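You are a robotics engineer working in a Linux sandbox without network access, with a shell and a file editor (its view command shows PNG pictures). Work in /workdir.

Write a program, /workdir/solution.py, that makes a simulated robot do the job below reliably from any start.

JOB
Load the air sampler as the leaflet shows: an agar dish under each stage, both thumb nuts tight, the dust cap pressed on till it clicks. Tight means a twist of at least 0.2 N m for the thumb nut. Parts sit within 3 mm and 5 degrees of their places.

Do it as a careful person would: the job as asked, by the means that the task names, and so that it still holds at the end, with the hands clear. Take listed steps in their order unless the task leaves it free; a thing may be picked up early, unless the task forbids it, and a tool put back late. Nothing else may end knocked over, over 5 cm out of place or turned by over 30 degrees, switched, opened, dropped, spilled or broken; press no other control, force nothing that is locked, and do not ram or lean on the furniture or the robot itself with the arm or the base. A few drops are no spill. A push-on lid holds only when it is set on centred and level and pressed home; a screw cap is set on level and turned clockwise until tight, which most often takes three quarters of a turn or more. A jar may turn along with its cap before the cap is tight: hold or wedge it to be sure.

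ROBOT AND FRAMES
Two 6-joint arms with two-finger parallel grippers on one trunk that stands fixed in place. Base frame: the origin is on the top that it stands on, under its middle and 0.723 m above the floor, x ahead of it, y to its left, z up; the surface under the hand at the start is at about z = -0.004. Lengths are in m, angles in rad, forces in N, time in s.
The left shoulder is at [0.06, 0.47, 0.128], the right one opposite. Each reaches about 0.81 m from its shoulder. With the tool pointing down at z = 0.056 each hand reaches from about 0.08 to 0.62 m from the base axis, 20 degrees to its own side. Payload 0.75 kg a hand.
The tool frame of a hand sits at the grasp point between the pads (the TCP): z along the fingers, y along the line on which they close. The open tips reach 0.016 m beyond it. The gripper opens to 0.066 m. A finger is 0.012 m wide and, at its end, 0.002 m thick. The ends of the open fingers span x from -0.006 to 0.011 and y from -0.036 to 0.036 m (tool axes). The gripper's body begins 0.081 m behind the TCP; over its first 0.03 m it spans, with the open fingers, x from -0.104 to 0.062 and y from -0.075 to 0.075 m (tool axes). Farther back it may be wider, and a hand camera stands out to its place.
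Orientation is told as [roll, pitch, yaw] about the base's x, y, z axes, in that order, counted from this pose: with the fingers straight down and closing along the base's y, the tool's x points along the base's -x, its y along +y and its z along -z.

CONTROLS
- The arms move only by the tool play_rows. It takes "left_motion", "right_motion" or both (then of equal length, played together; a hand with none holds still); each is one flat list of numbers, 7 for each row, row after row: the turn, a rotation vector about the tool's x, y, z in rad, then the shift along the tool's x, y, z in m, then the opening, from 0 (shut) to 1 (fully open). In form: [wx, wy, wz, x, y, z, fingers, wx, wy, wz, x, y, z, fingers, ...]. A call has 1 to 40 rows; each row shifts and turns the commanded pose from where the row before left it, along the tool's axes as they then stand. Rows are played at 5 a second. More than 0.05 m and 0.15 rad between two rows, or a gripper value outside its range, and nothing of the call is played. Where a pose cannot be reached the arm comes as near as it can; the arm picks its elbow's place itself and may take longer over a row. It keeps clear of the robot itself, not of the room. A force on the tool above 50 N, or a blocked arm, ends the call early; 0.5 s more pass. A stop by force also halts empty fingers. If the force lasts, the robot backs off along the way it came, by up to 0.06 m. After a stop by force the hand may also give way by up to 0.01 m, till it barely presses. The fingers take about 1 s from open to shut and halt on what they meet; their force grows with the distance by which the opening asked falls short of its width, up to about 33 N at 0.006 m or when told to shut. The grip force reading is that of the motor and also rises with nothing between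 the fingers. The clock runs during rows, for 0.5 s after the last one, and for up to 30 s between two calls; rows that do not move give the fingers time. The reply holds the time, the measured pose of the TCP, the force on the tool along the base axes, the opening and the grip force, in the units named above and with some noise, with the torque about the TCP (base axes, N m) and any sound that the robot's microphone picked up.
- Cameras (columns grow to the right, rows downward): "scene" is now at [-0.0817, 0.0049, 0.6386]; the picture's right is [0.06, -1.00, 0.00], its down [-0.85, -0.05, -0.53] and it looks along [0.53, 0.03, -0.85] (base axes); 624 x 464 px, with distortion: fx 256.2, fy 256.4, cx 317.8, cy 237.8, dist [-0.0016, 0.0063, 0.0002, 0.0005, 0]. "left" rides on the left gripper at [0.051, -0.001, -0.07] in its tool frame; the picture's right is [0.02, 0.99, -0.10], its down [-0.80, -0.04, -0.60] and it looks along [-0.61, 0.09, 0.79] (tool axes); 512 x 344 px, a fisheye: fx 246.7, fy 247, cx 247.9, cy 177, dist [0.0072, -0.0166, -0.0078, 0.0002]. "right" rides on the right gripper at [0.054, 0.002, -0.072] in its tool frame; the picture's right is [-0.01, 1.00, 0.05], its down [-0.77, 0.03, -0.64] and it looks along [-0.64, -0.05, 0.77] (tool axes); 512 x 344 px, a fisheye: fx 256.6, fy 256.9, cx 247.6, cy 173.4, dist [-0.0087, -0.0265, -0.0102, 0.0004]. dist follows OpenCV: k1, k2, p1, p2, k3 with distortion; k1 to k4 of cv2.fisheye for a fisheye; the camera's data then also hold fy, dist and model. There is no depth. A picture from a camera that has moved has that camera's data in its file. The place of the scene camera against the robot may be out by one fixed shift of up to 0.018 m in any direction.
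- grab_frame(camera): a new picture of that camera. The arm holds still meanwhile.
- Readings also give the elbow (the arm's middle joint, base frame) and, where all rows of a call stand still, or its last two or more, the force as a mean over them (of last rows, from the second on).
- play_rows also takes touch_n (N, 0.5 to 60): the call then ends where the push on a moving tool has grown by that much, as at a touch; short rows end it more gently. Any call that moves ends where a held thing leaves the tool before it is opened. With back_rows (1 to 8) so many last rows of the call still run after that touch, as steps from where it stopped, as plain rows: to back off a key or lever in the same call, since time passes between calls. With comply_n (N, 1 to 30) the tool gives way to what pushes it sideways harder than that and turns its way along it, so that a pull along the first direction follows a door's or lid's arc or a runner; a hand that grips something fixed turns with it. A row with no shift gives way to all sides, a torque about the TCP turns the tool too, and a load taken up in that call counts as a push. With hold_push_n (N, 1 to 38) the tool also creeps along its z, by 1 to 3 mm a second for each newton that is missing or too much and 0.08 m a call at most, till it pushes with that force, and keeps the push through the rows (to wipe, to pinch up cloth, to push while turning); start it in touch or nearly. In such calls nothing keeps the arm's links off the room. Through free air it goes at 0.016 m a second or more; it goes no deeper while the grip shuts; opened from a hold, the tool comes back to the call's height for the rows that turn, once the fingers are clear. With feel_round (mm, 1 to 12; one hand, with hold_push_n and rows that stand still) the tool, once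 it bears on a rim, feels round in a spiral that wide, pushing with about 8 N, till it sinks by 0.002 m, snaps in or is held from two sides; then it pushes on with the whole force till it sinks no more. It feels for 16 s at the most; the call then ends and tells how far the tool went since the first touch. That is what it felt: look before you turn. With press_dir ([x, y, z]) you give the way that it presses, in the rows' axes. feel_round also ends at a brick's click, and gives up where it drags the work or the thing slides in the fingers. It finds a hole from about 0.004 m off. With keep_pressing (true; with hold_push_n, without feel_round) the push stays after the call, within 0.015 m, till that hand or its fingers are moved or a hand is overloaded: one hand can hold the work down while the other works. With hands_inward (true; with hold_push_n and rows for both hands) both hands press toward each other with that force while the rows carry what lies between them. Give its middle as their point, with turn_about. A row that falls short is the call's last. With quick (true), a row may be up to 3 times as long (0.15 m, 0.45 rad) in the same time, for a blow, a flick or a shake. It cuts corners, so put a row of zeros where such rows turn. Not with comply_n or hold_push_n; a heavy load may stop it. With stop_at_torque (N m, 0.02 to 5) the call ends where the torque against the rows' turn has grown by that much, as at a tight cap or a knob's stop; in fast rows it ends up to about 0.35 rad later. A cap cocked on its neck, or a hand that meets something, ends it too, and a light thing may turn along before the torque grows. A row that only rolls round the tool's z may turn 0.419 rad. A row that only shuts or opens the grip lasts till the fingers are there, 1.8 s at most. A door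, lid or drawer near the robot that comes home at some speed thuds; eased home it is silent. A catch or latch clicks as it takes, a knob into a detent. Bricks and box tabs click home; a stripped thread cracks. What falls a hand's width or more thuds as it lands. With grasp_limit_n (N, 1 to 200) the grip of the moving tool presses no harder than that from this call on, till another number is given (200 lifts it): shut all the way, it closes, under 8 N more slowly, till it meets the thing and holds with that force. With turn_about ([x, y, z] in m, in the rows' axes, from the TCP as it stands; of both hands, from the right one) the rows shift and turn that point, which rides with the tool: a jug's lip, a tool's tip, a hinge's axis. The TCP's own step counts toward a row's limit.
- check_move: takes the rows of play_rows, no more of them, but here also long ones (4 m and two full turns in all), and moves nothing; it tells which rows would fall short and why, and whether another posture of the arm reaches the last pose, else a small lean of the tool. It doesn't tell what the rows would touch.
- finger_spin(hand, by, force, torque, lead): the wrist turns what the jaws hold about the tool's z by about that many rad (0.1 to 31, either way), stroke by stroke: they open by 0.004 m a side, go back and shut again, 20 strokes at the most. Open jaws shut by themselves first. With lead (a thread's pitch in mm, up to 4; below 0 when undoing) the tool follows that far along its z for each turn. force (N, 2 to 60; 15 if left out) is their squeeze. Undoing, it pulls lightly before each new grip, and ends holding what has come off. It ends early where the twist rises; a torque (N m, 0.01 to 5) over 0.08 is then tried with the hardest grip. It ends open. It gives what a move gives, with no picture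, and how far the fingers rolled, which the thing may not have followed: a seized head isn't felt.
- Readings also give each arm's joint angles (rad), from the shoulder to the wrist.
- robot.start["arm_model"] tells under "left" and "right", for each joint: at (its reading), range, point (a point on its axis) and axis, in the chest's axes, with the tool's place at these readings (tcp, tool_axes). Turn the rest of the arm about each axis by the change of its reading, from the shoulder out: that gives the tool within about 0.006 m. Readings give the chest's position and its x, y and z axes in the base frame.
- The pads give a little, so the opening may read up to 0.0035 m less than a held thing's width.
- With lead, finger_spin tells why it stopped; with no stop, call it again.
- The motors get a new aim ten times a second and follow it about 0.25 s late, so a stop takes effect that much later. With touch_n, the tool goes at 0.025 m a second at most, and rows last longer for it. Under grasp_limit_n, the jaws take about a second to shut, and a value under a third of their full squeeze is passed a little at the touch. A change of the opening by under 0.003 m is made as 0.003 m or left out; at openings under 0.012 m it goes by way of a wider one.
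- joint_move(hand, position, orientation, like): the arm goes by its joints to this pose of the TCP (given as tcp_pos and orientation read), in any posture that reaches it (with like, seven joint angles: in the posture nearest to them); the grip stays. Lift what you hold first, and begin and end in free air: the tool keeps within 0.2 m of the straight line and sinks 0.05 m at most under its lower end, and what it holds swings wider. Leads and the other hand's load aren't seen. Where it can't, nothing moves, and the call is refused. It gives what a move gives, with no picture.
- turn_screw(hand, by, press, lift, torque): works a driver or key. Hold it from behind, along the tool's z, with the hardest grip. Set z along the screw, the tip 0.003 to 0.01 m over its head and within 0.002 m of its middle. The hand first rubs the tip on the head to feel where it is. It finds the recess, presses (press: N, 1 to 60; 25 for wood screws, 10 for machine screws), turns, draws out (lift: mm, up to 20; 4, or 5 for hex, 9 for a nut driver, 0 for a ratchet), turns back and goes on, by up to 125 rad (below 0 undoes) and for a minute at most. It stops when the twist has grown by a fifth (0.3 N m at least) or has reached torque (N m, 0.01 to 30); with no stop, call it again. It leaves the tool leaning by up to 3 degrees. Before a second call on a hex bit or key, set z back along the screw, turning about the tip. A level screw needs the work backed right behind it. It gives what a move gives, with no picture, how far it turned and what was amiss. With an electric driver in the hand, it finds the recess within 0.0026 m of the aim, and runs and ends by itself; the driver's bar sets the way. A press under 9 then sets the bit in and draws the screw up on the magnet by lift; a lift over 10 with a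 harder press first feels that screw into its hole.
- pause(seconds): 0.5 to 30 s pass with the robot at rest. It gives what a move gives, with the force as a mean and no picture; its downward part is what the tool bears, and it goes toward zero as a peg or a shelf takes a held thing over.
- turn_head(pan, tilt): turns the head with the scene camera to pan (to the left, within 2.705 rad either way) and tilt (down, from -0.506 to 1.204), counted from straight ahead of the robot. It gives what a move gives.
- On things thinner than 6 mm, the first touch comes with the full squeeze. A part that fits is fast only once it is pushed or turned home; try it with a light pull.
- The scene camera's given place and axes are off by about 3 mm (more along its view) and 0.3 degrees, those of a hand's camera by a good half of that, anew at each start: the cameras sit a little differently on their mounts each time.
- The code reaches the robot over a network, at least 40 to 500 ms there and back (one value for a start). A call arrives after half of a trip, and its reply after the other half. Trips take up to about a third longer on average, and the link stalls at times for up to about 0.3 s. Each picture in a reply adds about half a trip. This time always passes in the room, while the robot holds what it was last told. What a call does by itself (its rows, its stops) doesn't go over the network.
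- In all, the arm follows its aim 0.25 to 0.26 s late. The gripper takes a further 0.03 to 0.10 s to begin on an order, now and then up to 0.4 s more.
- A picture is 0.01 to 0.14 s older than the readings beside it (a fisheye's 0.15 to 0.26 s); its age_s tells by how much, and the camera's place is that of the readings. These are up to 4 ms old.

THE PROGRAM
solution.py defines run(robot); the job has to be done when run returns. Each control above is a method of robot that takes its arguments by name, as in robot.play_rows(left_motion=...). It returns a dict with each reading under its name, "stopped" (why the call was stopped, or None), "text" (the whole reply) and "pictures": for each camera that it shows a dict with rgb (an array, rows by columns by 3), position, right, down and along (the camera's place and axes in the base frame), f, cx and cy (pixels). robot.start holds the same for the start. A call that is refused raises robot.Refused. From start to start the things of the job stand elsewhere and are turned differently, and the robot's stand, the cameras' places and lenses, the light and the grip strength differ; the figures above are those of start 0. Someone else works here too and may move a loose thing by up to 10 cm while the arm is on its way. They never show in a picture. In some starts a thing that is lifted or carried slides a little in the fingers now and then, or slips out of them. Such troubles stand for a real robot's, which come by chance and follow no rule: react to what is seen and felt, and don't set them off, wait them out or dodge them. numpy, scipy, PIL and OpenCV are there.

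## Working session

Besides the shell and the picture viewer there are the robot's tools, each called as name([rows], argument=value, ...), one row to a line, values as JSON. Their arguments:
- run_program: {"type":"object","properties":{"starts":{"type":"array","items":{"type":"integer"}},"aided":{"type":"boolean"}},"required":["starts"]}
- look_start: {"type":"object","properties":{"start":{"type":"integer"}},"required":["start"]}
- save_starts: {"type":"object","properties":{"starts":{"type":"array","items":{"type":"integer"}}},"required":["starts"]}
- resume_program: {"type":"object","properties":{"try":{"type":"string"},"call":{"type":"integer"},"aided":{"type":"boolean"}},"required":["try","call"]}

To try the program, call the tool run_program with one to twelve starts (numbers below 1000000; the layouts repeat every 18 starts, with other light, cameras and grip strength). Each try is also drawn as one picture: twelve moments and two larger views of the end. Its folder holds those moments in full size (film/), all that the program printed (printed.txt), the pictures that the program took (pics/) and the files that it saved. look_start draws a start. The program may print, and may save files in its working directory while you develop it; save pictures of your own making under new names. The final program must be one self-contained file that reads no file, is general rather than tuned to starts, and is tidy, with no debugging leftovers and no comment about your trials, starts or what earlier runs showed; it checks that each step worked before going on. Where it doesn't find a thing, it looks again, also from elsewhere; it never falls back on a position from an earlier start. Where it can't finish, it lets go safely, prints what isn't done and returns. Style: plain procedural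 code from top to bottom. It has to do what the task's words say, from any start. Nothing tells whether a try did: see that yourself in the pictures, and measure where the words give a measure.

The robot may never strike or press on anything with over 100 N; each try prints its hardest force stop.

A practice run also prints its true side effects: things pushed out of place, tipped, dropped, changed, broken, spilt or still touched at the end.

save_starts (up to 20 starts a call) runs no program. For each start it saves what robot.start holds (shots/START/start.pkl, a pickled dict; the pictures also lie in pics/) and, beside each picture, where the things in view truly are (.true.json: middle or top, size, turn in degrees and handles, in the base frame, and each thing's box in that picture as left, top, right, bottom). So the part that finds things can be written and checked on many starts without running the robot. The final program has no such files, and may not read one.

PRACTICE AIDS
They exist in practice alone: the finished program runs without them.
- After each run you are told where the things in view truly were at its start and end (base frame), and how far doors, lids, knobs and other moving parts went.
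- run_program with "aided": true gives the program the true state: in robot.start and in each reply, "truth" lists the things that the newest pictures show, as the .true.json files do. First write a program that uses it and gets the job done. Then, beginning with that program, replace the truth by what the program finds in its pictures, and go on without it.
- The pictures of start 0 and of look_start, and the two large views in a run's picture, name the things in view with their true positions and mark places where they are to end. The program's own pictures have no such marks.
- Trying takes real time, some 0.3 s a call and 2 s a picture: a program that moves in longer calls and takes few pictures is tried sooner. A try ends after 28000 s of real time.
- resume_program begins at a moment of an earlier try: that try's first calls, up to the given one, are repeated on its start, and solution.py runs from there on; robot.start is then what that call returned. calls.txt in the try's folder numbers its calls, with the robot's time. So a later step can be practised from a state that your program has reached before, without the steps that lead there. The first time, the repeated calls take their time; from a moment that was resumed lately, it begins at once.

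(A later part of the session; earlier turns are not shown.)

```bash
cd /workdir && cat src/4_find.py
```

```text
# ---------------------------------------------------------------------------------------------
# Finding things on the table
# ---------------------------------------------------------------------------------------------

CELL = 2.5 * MM
TABLE_GRID = np.stack(np.meshgrid(np.arange(-0.12, 0.8, CELL), np.arange(-0.8, 0.8, CELL), 0.0,
                                  indexing="ij"), -1)[:, :, 0].astype(np.float32)


def laid_flat(view, image, height):
    """An image as seen from straight above, true to scale at a height over the table."""
    level = round(height / (4 * MM))
    if level not in view.levels:
        seen = inv(camera_pose(view)) @ pose(UP * (table_height() + level * 4 * MM))
        view.levels[level] = project(view, carry(seen, TABLE_GRID)).astype(np.float32)
    return sample(image, view.levels[level])


def share(image, stencil):
    return cv2.filter2D(image, -1, np.float32(stencil) / stencil.sum())


def unexplained(view):
    """The pixels that show neither a finger nor a known thing."""
    spare = view.free.copy()
    for thing in known_things():
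        seen = inv(camera_pose(view)) @ where(thing)
        for solid in SHAPES[thing.kind]:
            points = carry(seen, np.vstack(solid_edges(solid, UP, 4.0))[:, :3] * scale())
            if points[:, 2].min() > 0:
                hull = cv2.convexHull(np.int32(project(view, points).round().clip(-9999, 9999)))
                cv2.fillConvexPoly(spare, hull, 0)
                cv2.polylines(spare, [hull], True, 0, 2)
    return spare


def plan_view(kind, spin):
    """The stencil and the height of each telling paint of a thing, as seen from above."""
    solids = [solid for solid in SHAPES[kind] if solid.paint not in ("rod", "clear")]
    half = int(max(np.hypot(solid.a, solid.b) for solid in solids) * scale()[0] / CELL) + 10
    cells = np.moveaxis(np.mgrid[-half:half + 1, -half:half + 1, :1], 0, -1).reshape(-1, 3)
    eye = 1e5 * UP
    ways = unit(cells * CELL / scale() @ about(2, spin) - eye)
    hits = np.array([first_hit(solid, eye, ways) for solid in solids]).reshape(-1, 2 * half + 1, 2 * half + 1)
    paints = np.where(np.isfinite(hits.min(0)), np.array([s.paint for s in solids])[hits.argmin(0)], "")
    return [(paint, paints == paint, (eye[2] - hits.min(0)[paints == paint].mean()) * scale()[2])
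            for paint in dict.fromkeys(solid.paint for solid in solids) if (paints == paint).sum() > 12]


def candidates(view, kind, count):
    """The poses on the table at which the picture's colours go best with a kind of thing."""
    spare = unexplained(view)
    table = laid_flat(view, likeness(view, "table") * spare, 0)
    ground = laid_flat(view, spare if kind == "bar" else spare * (1 - likeness(view, "black")), 0)
    spins = np.arange(-np.pi / 2, np.pi / 2, np.pi / 24) if SHAPES[kind][0].square else [0.0]
    flats, scores = {}, []
    for spin in spins:
        areas = plan_view(kind, spin)
        gap = cv2.distanceTransform(1 - np.uint8(sum(stencil for _, stencil, _ in areas)), cv2.DIST_L2, 3)
        around = (gap > 3.5) & (gap < 9)
        score = np.minimum(share(table, around) / (share(ground, around) + 0.05), 1) ** 2
        for paint, stencil, height in areas:
            if paint not in flats:
                flats[paint] = cv2.dilate(laid_flat(view, likeness(view, paint) * spare, height), None)
            score = score * share(flats[paint], stencil)
        scores.append(score)
    best = cv2.GaussianBlur(np.max(scores, axis=0), (0, 0), 0.8)
    rows, columns = np.nonzero((best >= cv2.dilate(best, np.ones((15, 15)))) & (best > 0.05))
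    order = np.argsort(-best[rows, columns])[:count]
    return [(best[i, j], pose(TABLE_GRID[i, j], about(2, spins[np.argmax([s[i, j] for s in scores])])))
            for i, j in zip(rows[order], columns[order])]


def hue_of(view, stage):
    ring = carry(where(stage), circle_edge(0, STAGE_STEP, 28, 2)[:, :3] * scale())
    pixels = project(view, carry(inv(camera_pose(view)), ring))[None].round()
    hue, saturation, _ = sample(view.hsv, pixels)[0].T
    weights = sample(likeness(view, stage.kind), pixels)[0] * saturation ** 2 + 1e-9
    return np.average((hue + 180) % 360 - 180, weights=weights)


def search(view, least):
    """Look all over a picture for the things whose place is not known."""
    for kind in ["sampler"] + STAGES + ["dish", "bar", "cap", "nut", "cone"]:
        missing = [thing for thing in [world.sampler] + world.parts if thing.kind == kind and not thing.base]
        for score, place in candidates(view, kind, len(missing) + 3) if missing else []:
            mistaken = any(kind == other and norm(place[:2, 3] - at) < 0.012 for other, at in world.mistakes)
            if missing and score > least and not mistaken:
                put(missing[0], "table", place, spread_of(5 * MM, 0.1 * MM, 0.001, 0.06))
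                match = fit(view, missing[0])
                if convincing(match, kind):
                    loosen(missing[0].index[:2], 0.1)
                    believe(match)
                    missing[0].hue = hue_of(view, missing[0]) if kind in STAGES else None
                    missing.pop(0)
                else:
                    missing[0].base = None
    # The light shifts all hues alike, so red and orange are told apart by comparing the two.
    alike = [part for part in world.parts if part.kind in ("red", "orange") and part.base == "table"]
    if len(alike) == 2:
        alike.sort(key=lambda part: part.hue)
        alike[0].kind, alike[1].kind = "red", "orange"


def find_leaflet(view):
    """The corners of the leaflet, clockwise from top left: a pale rectangle that stands on the table."""
    camera, sheets = camera_pose(view), []
    paleness = view.hsv[..., 2] * (1 - view.hsv[..., 1]) ** 2
    for least in np.arange(0.6, 1.3, 0.05):
        for contour in cv2.findContours(np.uint8(paleness > least), cv2.RETR_EXTERNAL, cv2.CHAIN_APPROX_NONE)[0]:
            if cv2.contourArea(contour) > 5000:
                filled = cv2.drawContours(np.uint8(0 * paleness), [contour], 0, 1, -1)
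                inside = np.argwhere(cv2.morphologyEx(filled, cv2.MORPH_OPEN, np.ones((7, 7))))[:, ::-1]
                pixels = inside[(inside @ [[-1, 1, 1, -1], [-1, -1, 1, 1]]).argmax(0)]
                ways = rays(view, pixels) @ camera[:3, :3].T
                ways[:3] *= (np.linalg.pinv(ways[:3].T * [1, -1, 1]) @ ways[3])[:, None]
                corners = camera[:3, 3] + ways * (table_height() - camera[2, 3]) / ways[2:, 2].mean()
                across, upward = corners[2] - corners[3], corners[0] - corners[3]
                flaw = (abs(unit(across)[2]) + abs(unit(across) @ unit(upward))
                        + abs(cv2.contourArea(pixels) / len(inside) - 1))
                if flaw < 0.2 and 0.3 < norm(across) < 0.6 and unit(upward)[2] > 0.6:
                    sheets.append((flaw - np.log(len(inside)), corners))
    return min(sheets, key=lambda sheet: sheet[0], default=[None])[-1]


def on_leaflet(across, down):
    """A grid of points on the leaflet, at these fractions of its width and height."""
    top_left, top_right, _, foot_left = world.leaflet
    return top_left + across[:, None] * (top_right - top_left) + down[:, None, None] * (foot_left - top_left)


def read_leaflet(view):
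    """The stages from the bottom up, by the hue of the one that each of panels 2 to 7 adds."""
    def colours(across, down):
        pixels = project(view, carry(inv(camera_pose(view)), on_leaflet(across, down)))
        return np.float32(sample(view.lens["rgb"], pixels)).reshape(-1, 3)

    span = np.linspace(-0.05, 0.05, 15)
    paper = np.percentile(colours(0.5 + 9 * span, 0.5 + 9 * span), 70, axis=0)
    hues = []
    for row, column in (divmod(panel, 5) for panel in range(1, 7)):
        patch = colours(0.114 + 0.193 * column + span, 0.26 + 0.29 * row + span) / paper
        tint = np.average(patch, axis=0, weights=(np.ptp(patch, axis=1) / (patch.max(1) + 0.1)) ** 4 + 1e-9)
        hues.append((cv2.cvtColor(np.float32([[tint]]), cv2.COLOR_RGB2HSV)[0, 0, 0] + 45) % 360)
    return [STAGES[sum(other > hue for other in hues)] for hue in hues]


def find_clutter(view):
    """Upright cylinders (x, y, radius, top) that cover whatever else stands on the table."""
    smooth = cv2.GaussianBlur(view.colours, (0, 0), 1.2)
    edgy = norm(cv2.morphologyEx(smooth, cv2.MORPH_GRADIENT, np.ones((3, 3))), axis=2) > 0.04 * smooth[..., 0]
    known = cv2.dilate(view.free - unexplained(view), np.ones((9, 9))) > 0
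    plain = cv2.erode(np.uint8((likeness(view, "table") > 0.3) & ~edgy | known), None)
    _, regions, stats, _ = cv2.connectedComponentsWithStats(plain, connectivity=4)
    bare = np.uint8(regions == 1 + stats[1:, cv2.CC_STAT_AREA].argmax())
    table = cv2.erode(cv2.fillConvexPoly(0 * bare, cv2.convexHull(cv2.findNonZero(bare)), 1), np.ones((5, 5)))
    sheet = np.int32(project(view, carry(inv(camera_pose(view)), world.leaflet)))
    cv2.polylines(cv2.fillConvexPoly(bare, sheet, 1), [sheet], True, 1, 9)
    covered = np.float32(1 - cv2.erode(cv2.dilate(bare, np.ones((9, 9))), np.ones((5, 5))))
    feet = TABLE_GRID[::6, ::6].reshape(-1, 3) + UP * table_height()
    camera = camera_pose(view)
    heights = np.arange(0, 0.34, 0.01)
    columns = project(view, carry(inv(camera), feet[:, None] + heights[:, None] * UP))
    tops = 0.01 * np.cumprod(sample(1 - covered, columns) < 0.5, axis=1).sum(1)
    nearer = project(view, carry(inv(camera), feet + 0.09 * unit((camera[:3, 3] - feet) * [1, 1, 0])))
    robot = cv2.dilate(likeness(view, "black"), np.ones((9, 9)))
    stands = ((tops > 0.085) & (sample(table, columns)[:, 0] > 0) & (sample(covered, nearer[None])[0] < 0.5)
              & ((sample(robot, columns)[:, :6].mean(1) < 0.5) | (feet[:, 0] > 0.24)))
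    return [(x, y, 0.007, z + top - 0.02) for (x, y, z), top in zip(feet[stands], tops[stands])
            if np.hypot(x, y) > 0.1]
```

```bash
cd /workdir && cat src/5_motion.py
```

```text
# ---------------------------------------------------------------------------------------------
# Moving the soft arms
# ---------------------------------------------------------------------------------------------

PARKED = np.array([0.1, -0.5, 1.4, 0.0, 1.7, 0.1])

# Tiny steps are followed exactly only along with a larger move, such as this turn of the wrist.
WIGGLE = np.array([0, 0, 0, 0, 0, 0.025])

# Balls (x, y, z, radius in mm, tool frame) that cover the hand; a finger's y counts from its pad.
FINGER_BALLS = np.array([[3.5 + side * x, y, z, radius] for side in (-1, 1) for x, y, z, radius in [
    (3.5, 1, 15, 2), (4.5, 3, 7, 4), (6.5, 5, -3, 6), (8.5, 9, -17, 9), (12, 15, -36, 13), (11, 22, -60, 18)]])
BODY_BALLS = np.array([[x, y, -93, 14] for x in (-20, 12) for y in range(-63, 64, 18)]
                      + [[x, y, z, 18] for x in (-90, -65) for y in (-7, 7) for z in (-104, -126)]
                      + [[-38, 0, -119, 18], [34, 0, -79, 16], [50, 0, -79, 16]]
                      + [[0, 0, z, 40] for z in (-135, -165, -200)])


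def lead(arm, joints, way):
    """Where friction and weight leave each joint, counted from its aim, after a move that way."""
    torques = weight_torques(arm, joints)
    friction = np.array([2.5, 8, 9, 4, 4, 3]) + np.array([0, 1.4, 0, 0, 0, 0]) * abs(torques)
    return 0.001 * (np.array([0, 2.8, 1.3, 0, 0, 0]) * torques - way * friction)


def synchronise(arm):
    """Make the arm's aim the pose that it is in."""
    arm.aim = arm.joints
    tool = arm.commanded = forward(arm, arm.joints)
    try:
        take_readings(world.robot.joint_move(
            hand=arm.name, position=tool[:3, 3].tolist(),
            orientation=Rotation.from_matrix(tool[:3, :3] @ FINGERS_DOWN).as_euler("xyz").tolist()))
    except world.robot.Refused:
        take_readings(world.robot.pause(seconds=0.5))


def rows_through(arm, aims):
    """Rows are taken to four decimals, so each makes up for the rounding of the one before."""
    rows = []
    for before, after in zip([arm.aim] + aims, aims):
        for count in range(1, 200):
            tools = forward(arm, np.linspace(before, after, count + 1))
            moves = np.array([difference(*pair) for pair in zip(tools[1:], tools)])
            if norm(moves[:, :3], axis=1).max() < 0.049 and norm(moves[:, 3:], axis=1).max() < 0.148:
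                break
        for tool in tools[1:]:
            move = difference(inv(arm.commanded) @ tool, pose()).round(4)
            arm.commanded = arm.commanded @ from_vector(move)
            rows.append([*move[3:], *move[:3], arm.grip])
    return rows


def play(arm, aims, still=0, **options):
    """Send the aim through these joint angles; a call that is cut short is a setback."""
    rows = rows_through(arm, aims) + [[0.0] * 6 + [arm.grip]] * still
    arm.aim = aims[-1] if aims else arm.aim
    for first in range(0, len(rows), 40):
        motion = {arm.name + "_motion": np.ravel(rows[first:first + 40]).tolist()}
        reply = take_readings(world.robot.play_rows(**motion, **options))
        if reply["stopped"] or any("out of reach" in key for key in reply):
            synchronise(arm)
            raise Setback(f"the {arm.name} arm was stopped: {reply['stopped'] or 'out of reach'}")
    return reply


def follow(arm, path, **options):
    """Move the joints along a path, aiming ahead of it by what friction holds them back."""
    aims = []
    for before, after in zip([arm.joints, *path], path):
        arm.way = np.where(abs(after - before) > 3e-4, np.sign(after - before), arm.way)
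        if not aims:
            aims.append(before - lead(arm, before, arm.way))
        aims.append(after - lead(arm, after, arm.way))
    return play(arm, aims, **options)


def set_grip(arm, opening, **options):
    arm.grip = float(min(opening / FULL_OPENING, 1))
    return play(arm, [], still=3, **options)


def glide(arm, *tools, pace=7 * MM, **options):
    """Move the tool along straight lines through these poses."""
    path = []
    for start, tool in zip([true_tool(arm), *tools], tools):
        move = difference(tool, start)
        count = 1 + int(max(norm(move[:3]) / pace, norm(move[3:]) / 0.1))
        path += [joints_for(arm, displaced(start, move * part)) for part in np.arange(1, count + 1) / count]
    return follow(arm, np.clip(path, JOINT_LOW - 0.02, JOINT_HIGH + 0.02), **options)


def come_down(arm, tool):
    """Reach a pose from straight above, so that the joints are set to go on downward."""
    return glide(arm, raised(tool, 7 * MM), tool, pace=6 * MM)


def nudge(arm, goal, pivot, sink=0.0):
    """Sink a little, while the light wrist joints steer a frame on the tool over its goal."""
    now = true_tool(arm) @ pivot
    off = 0.75 * difference(goal, now)
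    step = joints_for(arm, displaced(now, [0, 0, -sink, *off[3:5] * min(sink / 0.008, 0.5), 0]) @ inv(pivot)) - arm.joints
    slopes = np.array([difference(true_tool(arm, arm.joints + 1e-5 * axis) @ pivot, now) / 1e-5
                       for axis in np.eye(6)[3:]]).T
    step[3:] += solve(slopes[[0, 1, 5]], off[[0, 1, 5]])
    return play(arm, [arm.aim + step / 2 + WIGGLE, arm.aim + step - WIGGLE, arm.aim + step])


def centre(arm, goal, pivot, within):
    """Nudge until the frame is over its goal."""
    for _ in range(5):
        off = difference(goal, true_tool(arm) @ pivot)
        if norm(off[:2]) + abs(off[5]) * (0.05 if holds(arm, "bar") else 0.005) < within:
            return
        nudge(arm, goal, pivot)


def lag(arm):
    """How far the tool stays above the height to which it would sink if nothing bore it."""
    sunk = arm.aim + lead(arm, arm.joints, np.array([0, 1, 1, 0, 0, 0]))
    return (forward(arm, arm.joints) - forward(arm, sunk))[2, 3]


def lower(arm, goal, pivot, stride=3.5 * MM, press=3.5 * MM):
    """Go straight down to the goal unless something bears the tool; return the height over it."""
    unborne = max(lag(arm), 2.5 * MM)
    height = (true_tool(arm) @ pivot - goal)[2, 3]
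    while height > MM and lag(arm) < unborne + press and arm.force[2] < 20:
        sink = np.clip(0.6 * height, 1.3 * MM, stride)
        nudge(arm, goal, pivot, sink)
        before, height = height, (true_tool(arm) @ pivot - goal)[2, 3]
        if before - height > 0.6 * sink:
            unborne = np.clip(lag(arm), 0, 8 * MM)
    return height


def load(arm):
    return next((part for part in world.parts if part.base == arm.name), None)


def holds(arm, kind):
    return any(part.base == arm.name and part.kind == kind for part in world.parts)


def obstacles(but=()):
    """Upright cylinders (x, y, radius, top) that cover all that the hands must not touch."""
    found = [(0, 0, 0.06, 0.12), (-0.01, 0, 0.04, 1.0)] + world.clutter
    found += [(*arm.shoulder[:2], 0.06, 0.17) for arm in world.arms.values()]
    found += [(x, y, 0.008, z) for x, y, z in carry(where(world.sampler), HOSE_BARB * scale())]
    for thing in known_things():
        if thing.base not in world.arms and not any(thing is other for other in but):
            for solid in SHAPES[thing.kind]:
                radius = 12 if solid.square else max(solid.a, solid.b)
                xs, ys = [np.linspace(9 - half, half - 9, int(half / 9) + 1) if solid.square else [0]
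                          for half in (solid.a, solid.b)]
                tops = carry(where(thing), [np.array([x, solid.y + y, solid.top]) * scale() for x in xs for y in ys])
                found += [(x, y, radius * scale()[0], z) for x, y, z in tops if solid.paint not in ("hole", "sieve")]
    return np.array(found, np.float32)


def hand_balls(opening, part=None, pivot=None):
    balls = [BODY_BALLS * MM]
    for side in (-1, 1):
        balls.append(np.column_stack([finger_points(FINGER_BALLS[:, :3], side, opening), FINGER_BALLS[:, 3] * MM]))
    if part:
        rim = np.vstack(solid_edges(SHAPES[part.kind][0]._replace(foot=0, top=1, bores=()), UP, 14))[:, :3]
        underside = carry(pivot, np.vstack([rim, rim * [0.3, 1, 1]]) * scale())
        balls.append(np.column_stack([underside, np.full(len(underside), MM)]))
    return np.vstack(balls)


def clearance(arm, path, balls, cylinders):
    """For each set of joint angles, the arm's least gaps to the cylinders and to the table."""
    elbow, wrist, tool = links(arm, path)
    points = np.float32(np.hstack([carry(tool, balls[:, :3]), np.linspace(wrist, elbow, 6, axis=1),
                                   np.linspace(elbow, arm.shoulder, 5, axis=1)[:, 1:3]]))
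    radii = np.float32(np.append(balls[:, 3], np.full(8, 0.04)))
    low, high = points.min(1)[:, None] - 0.08, points.max(1)[:, None] + 0.08
    near = cylinders[((cylinders[:, [0, 1, 3]] > low).all(2) & (cylinders[:, :2] < high[..., :2]).all(2)).any(0)]
    beside = np.hypot(points[..., :1] - near[:, 0], points[..., 1:2] - near[:, 1]) - near[:, 2]
    gaps = np.maximum(beside, points[..., 2:] - near[:, 3]).min(2, initial=0.1) - radii
    return gaps.min(1), (points[..., 2] - radii).min(1) - table_height()


def travel(arm, goal):
    """Go to these joint angles along a short way that keeps clear of everything."""
    part = load(arm)
    balls = hand_balls(arm.opening, part, part and inv(true_tool(arm)) @ where(part))
    cylinders = obstacles()
    ends = np.array([arm.joints, goal])
    errors = np.array([inverse(arm, true_tool(arm, joints)) - joints for joints in ends])
    errors = (errors + np.pi) % (2 * np.pi) - np.pi

    def trace(corners):
        corners = np.vstack([ends[0], np.clip(corners, JOINT_LOW, JOINT_HIGH), ends[1]])
        marks = np.append(0, np.cumsum(norm(np.diff(corners, axis=0) * [0.45, 0.4, 0.3, 0.2, 0.2, 0.1], axis=1)))
        along = np.linspace(0, marks[-1], 3 + int(marks[-1] / 0.02))
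        path = np.column_stack([np.interp(along, marks, column) for column in corners.T])
        gaps = np.minimum(*clearance(arm, path + np.linspace(*errors, len(path)), balls, cylinders))
        tight = (np.maximum(0.035 - gaps, 0) / 0.012) ** 3 + 50 * np.maximum(lean(forward(arm, path)) - 0.7, 0)
        return SimpleNamespace(corners=corners[1:-1], path=path, gaps=gaps, excess=marks[-1] * tight.mean(),
                               cost=marks[-1] * (1 + tight.mean()))

    def lifted(joints, height):
        tool = raised(forward(arm, joints), height)
        return np.clip(inverse(arm, tool), JOINT_LOW, JOINT_HIGH)

    best = trace(np.linspace(*ends, 5)[1:-1])
    for height in (0.03, 0.08, 0.15, 0.24):
        if best.excess > 0.05:
            tops = [lifted(joints, height) for joints in ends]
            best = min(best, trace(np.linspace(*tops, 3)), key=lambda way: way.cost)
    needed = min(0.018, best.gaps[0] - 2 * MM, best.gaps[-1] - 2 * MM)
    for attempt in range(500):
        if best.gaps.min() > needed and (best.excess < 0.05 or attempt > 40):
            break
        scatter = world.random.normal(size=(3, 6)) * (world.random.random((3, 1)) < 0.5)
        best = min(best, trace(best.corners + scatter * world.random.choice([0.04, 0.12, 0.4])),
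                   key=lambda way: way.cost)
    if best.gaps.min() < min(needed - 2 * MM, 6 * MM):
        raise Setback(f"no clear way for the {arm.name} arm")
    last = len(best.path) - 1
    paces = np.clip(best.gaps / 0.022, 0.5, 2.0)
    stops = [0.0]
    while stops[-1] < last:
        pace = paces[max(int(stops[-1]) - 1, 0):int(stops[-1]) + 4].min()
        stops.append(min(stops[-1] + min(pace, 0.4 + stops[-1] / 2, 0.15 + (last - stops[-1]) / 3), last))
    follow(arm, np.column_stack([np.interp(stops[1:], np.arange(last + 1), column) for column in best.path.T]))


def park(arm):
    if abs(arm.joints - PARKED).max() > 0.1:
        travel(arm, PARKED)


def go_to(arm, tool):
    """Take the tool to a pose, once the other arm is out of the way."""
    for other in world.arms.values():
        if other is not arm:
            park(other)
    travel(arm, np.clip(joints_for(arm, tool), JOINT_LOW, JOINT_HIGH))
```

```bash
cd /workdir && cat src/6_steps.py; cat dev/tail.py dev/build.py dev/fake.py
```

```text
# ---------------------------------------------------------------------------------------------
# Looking around
# ---------------------------------------------------------------------------------------------

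def tool_turn(spin, pitch):
    """Fingers down and closing level; with a pitch they point away from their camera's side."""
    return about(2, spin) @ about(1, -pitch) @ FINGERS_DOWN


def picture(camera):
    return make_view(camera, world.robot.grab_frame(camera=camera)["pictures"][camera])


def measure_around(view, count, but=None):
    """Measure the nearest few things that stand in sight."""
    eye = camera_pose(view)[:3, 3]
    things = [thing for thing in known_things() if thing.base not in world.arms and thing is not but]
    for thing in sorted(things, key=lambda thing: norm(where(thing)[:3, 3] - eye) + (thing.kind == "cone")
                        - (thing.kind == "sampler")):
        if count and measure(view, thing):
            count -= 1


def look(arm, part):
    """Take a picture with a hand's camera, learn from it and tell whether the part is as expected."""
    view = picture(arm.name)
    if part.base == arm.name:
        found = measure(view, part)
        measure_around(view, 5)
    else:
        measure_around(view, 4, but=part)
        found = measure(view, part)
    return view, found


def look_from_head(least):
    for arm in world.arms.values():
        park(arm)
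    views = []
    for pan in (0.0, 0.5, -0.5):
        take_readings(world.robot.turn_head(pan=pan, tilt=0.95))
        views.append(picture("scene"))
        measure_around(views[-1], 8)
        search(views[-1], least)
    return views


def look_from_hand(arm, x, y, spin, least):
    go_to(arm, pose([x, y, 0.3], tool_turn(spin, 0.0)))
    view = picture(arm.name)
    put(world.fingers, arm.name, pose(), np.full(6, 1e-4))
    measure(view, world.fingers)
    measure_around(view, 12)
    search(view, least)


def take_stock():
    """Find the sampler, its parts and what else stands about, and calibrate both arms."""
    ahead, left, right = look_from_head(0.15)
    world.leaflet = find_leaflet(ahead)
    if not world.sampler.base or world.leaflet is None:
        raise Setback("the sampler or its leaflet was not found")
    world.order = read_leaflet(ahead)
    sheet = on_leaflet(np.linspace(0, 1, 15), np.linspace(0, 1, 9)).reshape(-1, 3)
    world.clutter = ([(x, y, 0.02, z) for x, y, z in sheet] + find_clutter(ahead)
                     + [cell for cell in find_clutter(left) if cell[1] > 0.45]
                     + [cell for cell in find_clutter(right) if cell[1] < -0.45])
    for arm in world.arms.values():
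        for x, y, spin in ((0.26, 0.14, 0.0), (0.17, 0.14, 1.3), (0.24, 0.24, -0.9)):
            look_from_hand(arm, x, -arm.side * y, arm.side * spin, 0.3)


# ---------------------------------------------------------------------------------------------
# Picking up and setting down
# ---------------------------------------------------------------------------------------------

FINGERTIP = np.array([3.5, 0.0, 16.5]) * MM
HOVER = 0.04
BAR_SEAT = (0, 0, 179.3)


def grasp_of(kind):
    """How a part is held: its width there, its top and the fingertips' height over its foot, the force."""
    if kind in STAGES:
        by_collar = 60 * scale()[0] > FULL_OPENING - 2 * MM
        width, top, tips, force = (53.5, 24, 19, 30) if by_collar else (60, 24, 6, 25)
    else:
        width, top, tips, force = {"dish": (47, 13, 8, 14), "cone": (18, 63, 41, 30), "bar": (31.5, 12, 2, 200),
                                   "nut": (26, 14, 4, 30), "cap": (24.5, 16, 5, 20)}[kind]
    return SimpleNamespace(width=width * scale()[0], top=top * scale()[2], tips=tips * scale()[2], force=force,
                           opening=min(width * scale()[0] + 0.02, FULL_OPENING),
                           entry={"bar": 28, "cap": 12}.get(kind, 5) * scale()[2])


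def grasp_pose(plan, place, spin):
    turn = tool_turn(spin, plan.pitch)
    tips = [plan.shift, 0, grasp_of(plan.kind).tips + 5 * MM * abs(np.sin(plan.pitch))]
    return pose(place[:3, 3] + about(2, spin) @ tips - turn @ FINGERTIP, turn)


def best_spin(plan, place, hover, cylinders):
    """The merit of the best way to turn the hand for a part at a place, and that turn."""
    arm = plan.arm
    spins = heading(place[:, 1]) + np.array([0, np.pi]) if plan.kind == "bar" else np.arange(36) * np.pi / 18
    balls = hand_balls(grasp_of(plan.kind).opening)
    options = [(-np.inf, 0.0)]
    for spin in spins:
        tool = grasp_pose(plan, place, spin)
        joints = np.array([inverse(arm, raised(tool, height)) for height in (0, hover)])
        room = slack(joints - world.state[arm.offsets] - world.state[arm.sag] * weight_torques(arm, joints[1]))
        gap = clearance(arm, joints[:1], balls, cylinders)[0][0] if room > 0.01 else 0
        if gap > 3 * MM:
            options.append((-0.012 / min(gap, 0.025) - 0.03 / (min(room, 0.4) + 0.04)
                            - 0.05 * abs(joints[0, 5]), spin))
    return max(options)


def plan_transfer(part, start, end, cylinders):
    """The best arm, grip and turns of the hand for taking a part from one place to another, if any."""
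    beside = cylinders[norm(cylinders[:, :2] - end[:2, 3], axis=1) > 5 * MM]
    plans = []
    for arm, pitch, shift in product(world.arms.values(), np.radians([0, 7, 14, 21, 28, 35, 42, 48, -10, -20]),
                                     [0, -0.025, 0.025, -0.05, 0.05] if part.kind == "bar" else [0]):
        plan = SimpleNamespace(kind=part.kind, arm=arm, pitch=pitch, shift=shift)
        merit_to, plan.spin_to = best_spin(plan, end, grasp_of(part.kind).entry + 0.022, beside)
        if merit_to > -np.inf:
            merit_from, plan.spin_from = best_spin(plan, start, HOVER + 0.015,
                                                   beside if part.base == "sampler" else cylinders)
            plan.merit = merit_from + merit_to - 2 * (pitch - 0.08) ** 2 - 250 * shift ** 2
            plans.append(plan)
    return max((plan for plan in plans if plan.merit > -np.inf), key=lambda plan: plan.merit, default=None)


def lose(part, why):
    part.base = None
    raise Setback(f"the {name_of(part.kind)} {why}")


def name_of(kind):
    return kind + " stage" if kind in STAGES else kind


def pick_up(part, plan):
    arm, grasp = plan.arm, grasp_of(part.kind)

    def target():
        spin = plan.spin_from
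        if part.kind == "bar":
            spin += (heading(where(part)[:, 1]) - spin + np.pi / 2) % np.pi - np.pi / 2
        return grasp_pose(plan, where(part), spin)

    note("plan", part.kind, plan.arm.name, np.degrees([plan.pitch, plan.spin_from, plan.spin_to]), plan.merit, plan.shift * 1e3)
    arm.grip = grasp.opening / FULL_OPENING
    go_to(arm, raised(target(), HOVER + 0.015))
    loosen(part.index, spread_of(4 * MM, 0, 0, 0.03))
    if not look(arm, part)[1]:
        lose(part, "is not where it was")
    above = grasp.top - grasp.tips
    come_down(arm, raised(target(), above + 10 * MM))
    loosen(part.index, spread_of(MM, 0, 0, 0.005))
    if not look(arm, part)[1]:
        glide(arm, raised(true_tool(arm), HOVER))
        lose(part, "is not where it was")
    tips = pose(FINGERTIP)
    lower(arm, raised(target(), above + 2 * MM) @ tips, tips, stride=5 * MM)
    centre(arm, target() @ tips, tips, (grasp.opening - grasp.width) / 8)
    note("grasp height", 1000 * lower(arm, target() @ tips, tips, stride=5 * MM, press=7 * MM))
    set_grip(arm, 0, grasp_limit_n=grasp.force)
    held = inv(true_tool(arm)) @ where(part)
    held[1, 3] = 0
    put(part, arm.name, held, [1.5 * MM, 0.5 * MM, 1.2 * MM, 0.015, 0.04, 0.015])
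    glide(arm, raised(true_tool(arm), HOVER))
    check_grip(arm, part)


def check_grip(arm, part):
    if abs(arm.opening + 1.5 * MM - grasp_of(part.kind).width) > 8 * MM:
        lose(part, "is not in the fingers")


def check_hold(arm, part):
    """Make sure that the part is still in the fingers, and see how it sits there."""
    check_grip(arm, part)
    loosen(part.index, [0.7 * MM, 0.1 * MM, 0.7 * MM, 0.003, 0.02, 0.003])
    view, found = look(arm, part)
    if not found:
        loosen(part.index, [3 * MM, 0.5 * MM, 3 * MM, 0.02, 0.12, 0.02])
        found = measure(view, part)
    return inv(true_tool(arm)) @ where(part)


def seat_pose(seat):
    return where(world.sampler) @ pose(np.array(seat) * scale())


def aligned(part, place, turn):
    """The pose at a place that the part can take with the least change from a turn."""
    relative = place[:3, :3].T @ turn
    spin = np.arctan2(relative[1, 0] - relative[0, 1], relative[0, 0] + relative[1, 1])
    return place @ pose(turn=about(2, np.pi * round(spin / np.pi) if part.kind == "bar" else spin))


def bring_over(part, plan, place_now, height):
    """Carry a held part to a height over its place."""
    arm = plan.arm
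    held = inv(true_tool(arm)) @ where(part)
    turn = tool_turn(plan.spin_to, plan.pitch) @ held[:3, :3]
    go_to(arm, raised(aligned(part, place_now(), turn), height + 0.013) @ inv(held))
    held = check_hold(arm, part)
    come_down(arm, raised(aligned(part, place_now(), turn), height) @ inv(held))


def let_go(arm, part, base):
    place = where(part)
    set_grip(arm, arm.opening + 0.012)
    if base == "sampler":
        local = inv(where(world.sampler)) @ place
        put(part, base, pose(local[:3, 3] * MM / scale(), local[:3, :3]), spread_of(MM, 2 * MM, 0.04, 0.01))
    else:
        put(part, base, aligned(world.sampler, pose(place[:3, 3] * [1, 1, 0]), place[:3, :3]),
            spread_of(2 * MM, 0.1 * MM, 0.001, 0.03))
    glide(arm, raised(true_tool(arm), HOVER), pace=5 * MM)


def stack_offset():
    """How far the top of the stack stands off the sampler's axis, in nominal mm."""
    stacked = [part for part in world.parts if part.seat and part.kind in STAGES + ["cone"]]
    top = max(stacked, key=lambda part: part.seat[2], default=None)
    return world.state[top.index[:3]] * [1, 1, 0] / MM if top else np.zeros(3)


def jog_stack():
    """The stages have some play, so each touch may have shifted them."""
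    for part in world.parts:
        if part.seat:
            loosen(part.index[:2], 0.6 * MM)


def insert(part, plan, seat):
    """Lower a held part onto its seat; where it catches, lift it and try a little to the side."""
    arm, entry = plan.arm, grasp_of(part.kind).entry
    bring_over(part, plan, lambda: seat_pose(seat), entry + 9 * MM)
    for attempt in range(10):
        held = check_hold(arm, part)
        aside = about(2, 2.4 * attempt)[:, 0] * 0.5 * np.sqrt(max(attempt - 1, 0))
        aside += stack_offset() * {"bar": 0.1, "cap": 1}.get(part.kind, 0.8)
        goal = aligned(part, seat_pose(seat + aside), where(part)[:3, :3])
        lower(arm, raised(goal, entry + 2 * MM), held)
        centre(arm, goal, held, 0.5 * MM)
        height = lower(arm, raised(goal, -MM), held) - MM
        jog_stack()
        note("seat height", part.kind, attempt, height * 1000, "aside", aside, "held", held[:3, 3] * 1e3)
        if height < min(2.2 + 0.6 * attempt, 4.5) * MM:
            return
        come_down(arm, raised(goal, entry + 9 * MM) @ inv(held))
    raise Setback(f"the {name_of(part.kind)} does not go onto its seat")


def check_seat(arm, part, seat):
    """See whether a part that was let go lies flat on its seat."""
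    found = look(arm, part)[1]
    local = inv(seat_pose(seat)) @ where(part)
    note("seated", found, local[:3, 3] * 1000, np.degrees(lean(local)))
    if not found:
        lose(part, "is not on its seat")
    if local[2, 3] + lean(local) * 25 * MM > 2.8 * MM or norm(local[:2, 3]) > 3 * MM:
        raise Setback(f"the {name_of(part.kind)} sits askew")
    part.seat = seat
    level = aligned(part, pose((seat + local[:3, 3] * [1, 1, 0] / scale()) * MM), local[:3, :3])
    put(part, "sampler", level, spread_of(0.5 * MM, 0.6 * MM, 0.002, 0.005))


def stack(part, plan, seat):
    arm = plan.arm
    insert(part, plan, seat)
    centre(arm, aligned(part, seat_pose(seat), where(part)[:3, :3]), inv(true_tool(arm)) @ where(part), MM)
    let_go(arm, part, "sampler")
    check_seat(arm, part, seat)


def with_full_stack(cylinders):
    hub, width, height = where(world.sampler)[:3, 3], scale()[0], scale()[2]
    stack_up = [(*hub[:2], radius * width, hub[2] + top * height) for radius, top in ((30, 165), (15, STUD_TOP))]
    return np.vstack([cylinders, np.float32(stack_up)])


def pass_on(part, seat):
    """Set a part down on a free spot from which it can be taken to its seat."""
    cylinders = obstacles(but=[part])
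    later = with_full_stack(cylinders)
    length = 0.085 * (part.kind == "bar")
    shoulders = np.array([arm.shoulder for arm in world.arms.values()])
    shoulders = [shoulders[norm(shoulders - place[:3, 3], axis=1).argmin()] for place in (where(part), seat_pose(seat))]
    spots = [pose([x, y, table_height()], about(2, spin))
             for x, y in product(np.arange(0.1, 0.42, 0.025), np.arange(-0.35, 0.36, 0.025))
             for spin in np.arange(4 if length else 1) * np.pi / 4]

    def room(spot):
        line = carry(spot, np.linspace([0, -length, 0], [0, length, 0], 7))[:, None, :2]
        gaps = norm(later[:, :2] - line, axis=2) - later[:, 2] - 0.2 * np.minimum(later[:, 3], 0.2)
        return min(gaps.min(), 0.07) - 0.2 * max(0.42, *norm(spot[:3, 3] - shoulders, axis=1))

    options = []
    for spot in sorted(spots, key=room, reverse=True)[:40]:
        onward = len(options) < 4 and plan_transfer(part, spot, seat_pose(seat), later)
        plan = onward and plan_transfer(part, where(part), spot, cylinders)
        if plan:
            options.append((plan.merit + onward.merit + 30 * room(spot), plan, spot))
    if not options:
        raise Setback(f"the {name_of(part.kind)} is out of reach")
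    _, plan, spot = max(options, key=lambda option: option[0])

    def place_now():
        return raised(spot, table_height() - spot[2, 3])

    pick_up(part, plan)
    bring_over(part, plan, place_now, 15 * MM)
    goal = aligned(part, raised(place_now(), -4 * MM), where(part)[:3, :3])
    lower(plan.arm, goal, inv(true_tool(plan.arm)) @ where(part))
    let_go(plan.arm, part, "table")


def fetch(kind, seat):
    """Pick up a loose part of a kind with a hand that can take it to its seat."""
    for _ in range(2):
        loose = [part for part in world.parts if part.kind == kind and part.base and not part.seat]
        if not loose:
            raise Setback(f"no {name_of(kind)} was found")
        loose.sort(key=lambda part: norm(where(part)[:3, 3] - seat_pose(seat)[:3, 3]))
        for part in loose:
            plan = plan_transfer(part, where(part), seat_pose(seat), obstacles(but=[part]))
            if plan:
                pick_up(part, plan)
                return part, plan
        pass_on(loose[0], seat)
    raise Setback(f"the {name_of(kind)} cannot be brought to its place")


def free_the_bar():
    """Move the bar away if the finished stack would leave no room to pick it up."""
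    for bar in (part for part in world.parts if part.kind == "bar" and part.base == "table"):
        plan = plan_transfer(bar, where(bar), seat_pose(BAR_SEAT), with_full_stack(obstacles(but=[bar])))
        if not plan or plan.merit < -2.3:
            pass_on(bar, BAR_SEAT)


def do_step(kind, seat):
    part, plan = fetch(kind, seat)
    stack(part, plan, seat)


def steps():
    result = []
    for level, stage in enumerate(world.order):
        floor = HUB_TOP + level * STAGE_STEP
        result += [("dish", (0, 0, floor + 0.5)), (stage, (0, 0, floor))]
    return result + [("cone", (0, 0, HUB_TOP + 6 * STAGE_STEP)), ("bar", BAR_SEAT)]


def work():
    free_the_bar()
    while world.to_do:
        for attempt in range(3):
            try:
                if not all(part.base for part in world.parts):
                    look_from_head(0.15)
                do_step(*world.to_do[0])
                break
            except Setback as setback:
                print(setback)
                if any(load(arm) for arm in world.arms.values()):
                    return
        else:
            return
        world.to_do.pop(0)


def run(robot):
    set_up(robot)
    for arm in world.arms.values():
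        synchronise(arm)
        follow(arm, [np.concatenate([arm.joints[:1], PARKED[1:5], arm.joints[5:]]), PARKED])
    take_stock()
    world.to_do = steps()
    work()
# ---- development wrapper (not part of the final program) ----
import pickle as _pickle, time as _time, traceback as _tb, zlib as _zlib, copy as _copy, os as _os
np.set_printoptions(precision=2, suppress=True, linewidth=200)
_D = SimpleNamespace(log=[], notes=[], calls=0, t=0, snaps={}, pics=0, checks={})
def note(*a):
    _D.notes.append(f'[{_D.calls} t{_D.t:.0f}] ' + ' '.join(f'{x:.2f}' if isinstance(x, (float, np.floating)) else str(x) for x in a))
def _snap():
    return _zlib.compress(_pickle.dumps({k: v for k, v in vars(world).items() if k != 'robot'}), 1)
class _Proxy:
    def __init__(s, r): s.r = r; s.start = r.start; s.Refused = r.Refused
    def __getattr__(s, n):
        def f(**k):
            try: r = getattr(s.r, n)(**k)
            except s.Refused as e:
                _D.calls += 1; note('REFUSED', n, e); raise
            _D.calls += 1; _D.t = r.get('t', _D.t); e = {a: b for a, b in r.items() if a != 'pictures' and (a != 'text' or n != 'play_rows' or len(k) > 1)}
            e['pictures'] = {c: dict(p, rgb=cv2.imencode('.png', p['rgb'])[1]) for c, p in (r.get('pictures') or {}).items()}
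            if e['pictures']: _D.snaps[_D.calls] = _snap(); _D.pics += 1
            _D.log.append((_D.calls, n, {a: (len(b) // 7 if 'motion' in a else b) for a, b in k.items()}, e, {h: (a.aim, a.way) for h, a in world.arms.items()}))
            odd = {a: b for a, b in r.items() if not a.startswith(('left_', 'right_', 'chest', 'head')) and a not in ('t', 'text', 'pictures', 'truth', 'taken') and 'joints allow' not in a and b is not None}
            if odd and n != 'check_move': note('REPLY', n, str(odd)[:300])
            if 'truth' in r: _D.truth = r['truth']
            return r
        return f
_fit = fit
def fit(view, thing):
    m = _fit(view, thing)
    if m and (thing.base != 'table' or not convincing(m, thing.kind) or m.surprise > 3.5):
        note('   fit', view.camera, thing.kind, thing.base, 'q', m.quality, 's', m.surprise, 'n', len(m.pixels), m.change[:3] * 1e3, np.degrees(m.change[3:6]))
    return m
_nudge = nudge
def nudge(arm, goal, pivot, *o):
    a = difference(true_tool(arm) @ pivot, goal); r = _nudge(arm, goal, pivot, *o); b = difference(true_tool(arm) @ pivot, goal)
    note('      nudge', round(sum(o) * 1e3, 1), (b[:3] * 1e3).round(1), np.degrees(b[3:]).round(1), 'F', r[arm.name + '_contact_force'], 'lag', lag(arm) * 1e3); return r
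_print = print
def print(*a): note('PRINT', *a); _print(f'[{_D.calls}]', *a)
_do_step = do_step
def do_step(*a):
    _D.checks[_D.calls] = _snap(); note('STEP', *a, 'cpu', _time.process_time())
    if len(world.to_do) <= globals().get('_STOP', -1): raise KeyboardInterrupt
    return _do_step(*a)
_run = run
def run(robot):
    t0 = _time.time(); p = _Proxy(robot)
    try:
        if '_RESUME' in globals():
            import base64
            vars(world).update(_pickle.loads(_zlib.decompress(base64.b64decode(_RESUME[1])))); world.robot = p; _D.calls = _RESUME[0]
            globals().get('_experiment', work)()
        elif '_experiment' in globals(): set_up(p); _experiment()
        else: _run(p)
    except KeyboardInterrupt: pass
    except BaseException: _print(_tb.format_exc()[-700:])
    finally:
        open('notes.txt', 'w').write('\n'.join(_D.notes) + '\n'); _pickle.dump(vars(_D), open('log.pkl', 'wb'))
        _print('calls', _D.calls, 'pics', _D.pics, 't', _D.t, 'real', round(_time.time() - t0), 'cpu', round(_time.process_time()), 'left', len(getattr(world, 'to_do', [])))
import sys, glob
src = ''.join(open(f).read() for f in sorted(glob.glob('/workdir/src/[0-9]*.py'))).rstrip() + '\n'
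open('/workdir/dev/sol.py', 'w').write(src)
if len(sys.argv) > 1:
    extra = ''.join('\n\n' + open(f).read() for f in sys.argv[1:] if f != 'final')
    open('/workdir/solution.py', 'w').write(src + extra)
"""smoke test: ideal arm, all fits skipped"""
from off import *
import cProfile,pstats
class Fake:
    class Refused(Exception): pass
    def __init__(s): s.n=0; s.rows=0
    def reply(s):
        r={'stopped':None,'text':''}; s.n+=1
        for h,a in world.arms.items():
            T=forward(a,a.aim+lead(a,a.aim,a.way)); r[h+'_tcp_pos']=T[:3,3]; r[h+'_contact_force']=[0,0,0]; r[h+'_orientation']=Rotation.from_matrix(T[:3,:3]@FINGERS_DOWN).as_euler('xyz'); r[h+'_opening']=a.grip*.066 or grasp_of(load(a).kind if load(a) else 'nut').width-.0015
        return r
    def play_rows(s,**k): s.rows+=max(len(v)//7 for a,v in k.items() if 'motion' in a); return s.reply()
    def joint_move(s,**k): return s.reply()
    turn_head=pause=joint_move
def prepare(s):
    begin(s); V=survey(s); it=iter([V[2],V[0],V[1]]); world.robot=Fake(); sol.note=lambda *a:None
    for a in world.arms.values(): a.aim=a.joints=PARKED; a.commanded=forward(a,PARKED)
    sol.picture=lambda c: make_view('scene',next(it)[1]); sol.look_from_hand=lambda *a:None; sol.look=lambda *a:(None,True)
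    take_stock(); world.to_do=steps()
def one(s):
    cached(s); sol.look=lambda *a:(None,True); sol.look_from_head=lambda *a:None; o=[]; t=time.time()
    sol.note=lambda *a: o.append(f'{a[1][:2]}{a[2][0].upper()}{a[3][0]:.0f}{"/%.0f"%a[5] if a[5] else ""}({-a[4]:.1f})') if a[0]=='plan' else None; sol.print=lambda *a:o.append(str(a))
    sol.pass_on=lambda *p:(o.append('RELAY'),pass_on(*p))
    work(); return f'{s} '+' '.join(o)+f' calls {world.robot.n} rows {world.robot.rows} cpu {time.time()-t:.0f}'
def cached(s):
    vars(world).clear(); vars(world).update(pickle.loads(pickle.load(open('/workdir/tmp/worlds.pkl','rb'))[s])); world.robot=Fake(); sol.note=lambda *a:None
if __name__=='__main__':
    from multiprocessing import Pool
    cv2.setNumThreads(1)
    for r in Pool(2).imap(one,[int(a) for a in sys.argv[1:]] or range(18)): print(r)
```

```bash
cd /workdir && cat dev/lg.py dev/tr.py dev/nt.sh dev/brief.py dev/show.py dev/off.py; ls runs | tail -20; tail -5 runs/020_start1/calls.txt; tail -8 runs/020_start1/notes.txt; tail -3 runs/020_start7/calls.txt; ls runs/020_start1
```

```text
"""helpers for logs written by dev/tail.py"""
from off import *
import zlib, glob
def load_log(r):
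    p=glob.glob(f'/workdir/runs/{r}*')[0] if '_' not in r else f'/workdir/runs/{r}'
    D=SimpleNamespace(**pickle.load(open(p+'/log.pkl','rb'))); D.by={e[0]:e for e in D.log}; D.path=p; return D
def restore(D,call,which='snaps'):
    vars(world).clear(); vars(world).update(pickle.loads(zlib.decompress(getattr(D,which)[call])))
def pic(D,call):
    (c,p),=D.by[call][3]['pictures'].items(); return c,dict(p,rgb=cv2.imdecode(p['rgb'],1))
def view_at(D,call):
    restore(D,call); return make_view(*pic(D,call))
def joints_of(reply,h):
    return inverse(world.arms[h],pose(reply[h+'_tcp_pos'],Rotation.from_euler('xyz',reply[h+'_orientation']).as_matrix()@FINGERS_DOWN))
def torques_of(reply,h):
    a=world.arms[h]; q=joints_of(reply,h); J=np.array([difference(forward(a,q+1e-6*e),forward(a,q))*1e6 for e in np.eye(6)])
    return J@np.r_[reply[h+'_contact_force'],reply[h+'_wrist_torque']]
"""truth vs estimate near the hub: tr.py 020_start0 from to"""
from lg import *
D=load_log(sys.argv[1]); np.set_printoptions(precision=1)
for c in sorted(D.snaps):
    if not int(sys.argv[2])<=c<=int(sys.argv[3]): continue
    T=D.by[c][3].get('truth'); restore(D,c); hub=where(world.sampler)[:2,3]
    near=sorted([t for t in T if norm(np.array(t['centre'][:2])-hub)<0.03],key=lambda t:-t['centre'][2])[:3]; o=[]
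    for t in near:
        f=np.array([*t['centre'][:2],t['foot_top_z'][0]]); p=min([p for p in world.parts if p.base and p.kind==kind(t)],key=lambda p:norm(where(p)[:3,3]-f))
        o.append(f"{kind(t)} {f*1e3} {t['tilt']}d est-true {(where(p)[:3,3]-f)*1e3}")
    print(c,(scale()[1:]*1e3/scales(truth(int(sys.argv[1].split('start')[1])%18))).round(3).tolist(),' | '.join(o))
# nt.sh 020_start0 from to
awk -F'[][ ]' -v a=$2 -v b=$3 '$2>=a && $2<=b' /workdir/runs/$1/notes.txt | grep -v "fit .* table" | sed 's/  */ /g; s/\[ /[/g' | cut -c1-150
import sys,re,glob
for p in sorted(glob.glob(f'/workdir/runs/{sys.argv[1]}*/notes.txt')):
    print('==',p.split('/')[-2],end='')
    for l in open(p):
        m=re.match(r'\[(\d+) t\d+\] (.*)',l)
        if not m: continue
        c,t=m.groups(); w=t.replace('[',' ').replace(']',' ').split()
        if w[0]=='plan': print(f'\n{c} {w[1]} {w[2][0].upper()}{float(w[3]):.0f}',end=' ')
        elif w[0]=='grasp': print(f'g{float(w[2]):.1f}',end=' ')
        elif w[0]=='seat': print(f'h{float(w[4]):.1f}',end=' ')
        elif w[0]=='seated': print(f'{w[1][0]}({float(w[2]):.1f},{float(w[3]):.1f},{float(w[4]):.1f}) {float(w[5]):.1f}d',end=' ')
        elif w[0] not in('nudge','fit','STEP'): print(f'<{c} {t[:110]}>',end=' ')
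    print()
"""show.py 020_start6 call call ... -> tmp/a.jpg with the estimate before each picture"""
from lg import *
D=load_log(sys.argv[1]); ims=[]
for c in map(int,sys.argv[2:]):
    c=min(D.snaps,key=lambda k:abs(k-c)); v=view_at(D,c); im=draw(v,f=1.3 if v.camera!='scene' else 1.06,mask=False); cv2.putText(im,str(c),(5,25),0,0.8,(255,255,0),2); ims.append(im)
sheet(ims,min(2,len(ims)),'/workdir/tmp/a.jpg')
import sys; sys.path.insert(0,'/workdir/dev')
import cam; from cam import sheet, truth, survey
import sol; from sol import *
import pickle, time
np.set_printoptions(precision=2,suppress=True,linewidth=200)
def kind(t):
    n=t['name'].split(); return n[0] if n[-1]=='stage' else n[-1]
def scales(T):
    a={t['name'].split()[-1]:t['size'] for t in T}; return a['bar'][0]/.190, (a['cone'][2]+a['stage'][2])/.08716
def begin(s):
    L=pickle.load(open(f'/workdir/runs/{"011" if s < 12 else "012"}_start{s}/log.pkl','rb'))
    set_up(SimpleNamespace(start=L[0][1]))
def draw(view, things=None, f=2, box=None, mask=True, extra=()):
    im=view.lens['rgb'].copy()
    if mask: im[view.free<0.5]=im[view.free<0.5]//2+np.uint8([40,0,0])
    x0,y0,x1,y1=box or (0,0,im.shape[1],im.shape[0])
    im=cv2.warpAffine(im,np.array([[f,0,-x0*f],[0,f,-y0*f]],float),(int((x1-x0)*f),int((y1-y0)*f)),flags=cv2.INTER_CUBIC)
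    P=list(extra)
    for t in known_things() if things is None else things:
        seen=inv(camera_pose(view))@where(t); e,_=outline(view,t,seen)
        if len(e): P+=list(normals_of(view,seen,e)[0])
    for p in P: cv2.circle(im,tuple(((p-[x0,y0])*f*16).round().astype(int)),14,(255,0,255),-1,cv2.LINE_AA,4)
    return im
def crop(view, thing, n=300, pad=12, things=None):
    seen=inv(camera_pose(view))@where(thing); e,_=outline(view,thing,seen)
    p=normals_of(view,seen,e)[0] if len(e) else project(view,seen[None,:3,3]); c=(p.max(0)+p.min(0))/2; h=(p.max(0)-p.min(0)).max()/2+pad
    return draw(view,[thing] if things is None else things,n/2/h,(c[0]-h,c[1]-h,c[0]+h+1e-3,c[1]+h+1e-3))
def from_truth(s, sd=0.0005):
    T=truth(s); sx,sz=scales(T); z=np.median([t['foot_top_z'][0] for t in T])
    world.state[world.size]=np.log([sx,sz]); world.state[world.table]=z
    for i,v in zip([*world.size,*world.table],(0.002,0.005,0.0003)): world.doubt[i,i]=v*v
    for t in T:
        p=next(p for p in world.parts if p.kind==kind(t) and not p.base)
        p.hue=20*(p.kind=='orange')
        put(p,'table',pose([*t['centre'][:2],0],about(2,np.radians(t['yaw'])+np.pi/2)),spread_of(sd,1e-4,1e-3,0.01))
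def calib(v):
    put(world.fingers,v.camera,pose(),np.full(6,1e-4)); return measure(v,world.fingers)
def logviews(path):
    L=pickle.load(open(path+'/log.pkl','rb')); set_up(SimpleNamespace(start=L[0][1])); out={}
    for i,(t,r,_) in enumerate(L):
        if 't' in r: last=r
        if t in('grab','start'):
            for k,c in r['pictures'].items(): out[i if t=='grab' else k]=(k,c,last)
    return out
def mv(x): take_readings(x[2]); return make_view(x[0],x[1])
def measure_all(v): return [measure(v,t) for t in sorted(known_things(),key=lambda t:-len(outline(v,t,inv(camera_pose(v))@where(t))[0])*(t.kind!='cone'))]
012_start12
012_start13
012_start14
012_start15
012_start16
012_start17
013_start0
014_start0
015_start0
016_start0
017_start0
017_start2
018_start0
019_start0
020_start0
020_start1
020_start3
020_start4
020_start6
020_start7
486 897.9 s play_rows
487 899.2 s play_rows
488 900.7 s play_rows
489 903.3 s play_rows
490 903.5 s grab_frame
[485 t896]       nudge 3.50 [-0.1 -0.3  7.9] [-0.3  0.1  0.1] F [10.6, -10.7, 4.0] lag -1.05
[486 t898]       nudge 3.50 [0.4 0.2 4.4] [-0.1  0.1  0. ] F [6.9, -6.5, 1.1] lag -0.96
[487 t899]       nudge 3.50 [0.2 0.6 0.6] [ 0.  0. -0.] F [9.7, -8.9, 1.2] lag -1.31
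[487 t899] seat height bar 0 -0.36 aside [0.06 0.01 0.  ] held [ 2.44  0.02 18.86]
[490 t903]    fit left red sampler q 0.79 s 0.87 n 21 [-0.01 -0.07 -0.04] [-2.53 -2.38 -3.23]
[490 t903]    fit left cone sampler q 0.82 s 0.70 n 190 [ 0.43 -0.08 -0.07] [-0.43  0.02  0.02]
[490 t903]    fit left bar sampler q 0.91 s 0.36 n 84 [-0.12 -0.25 -0.03] [0.59 0.2  0.08]
[490 t903] seated True [ 0.06  0.74 -0.49] 0.60
483 906.0 s play_rows
484 908.8 s play_rows
485 909.0 s grab_frame
calls.txt
film
film.png
log.pkl
notes.txt
pics
printed.txt
solution.py
```

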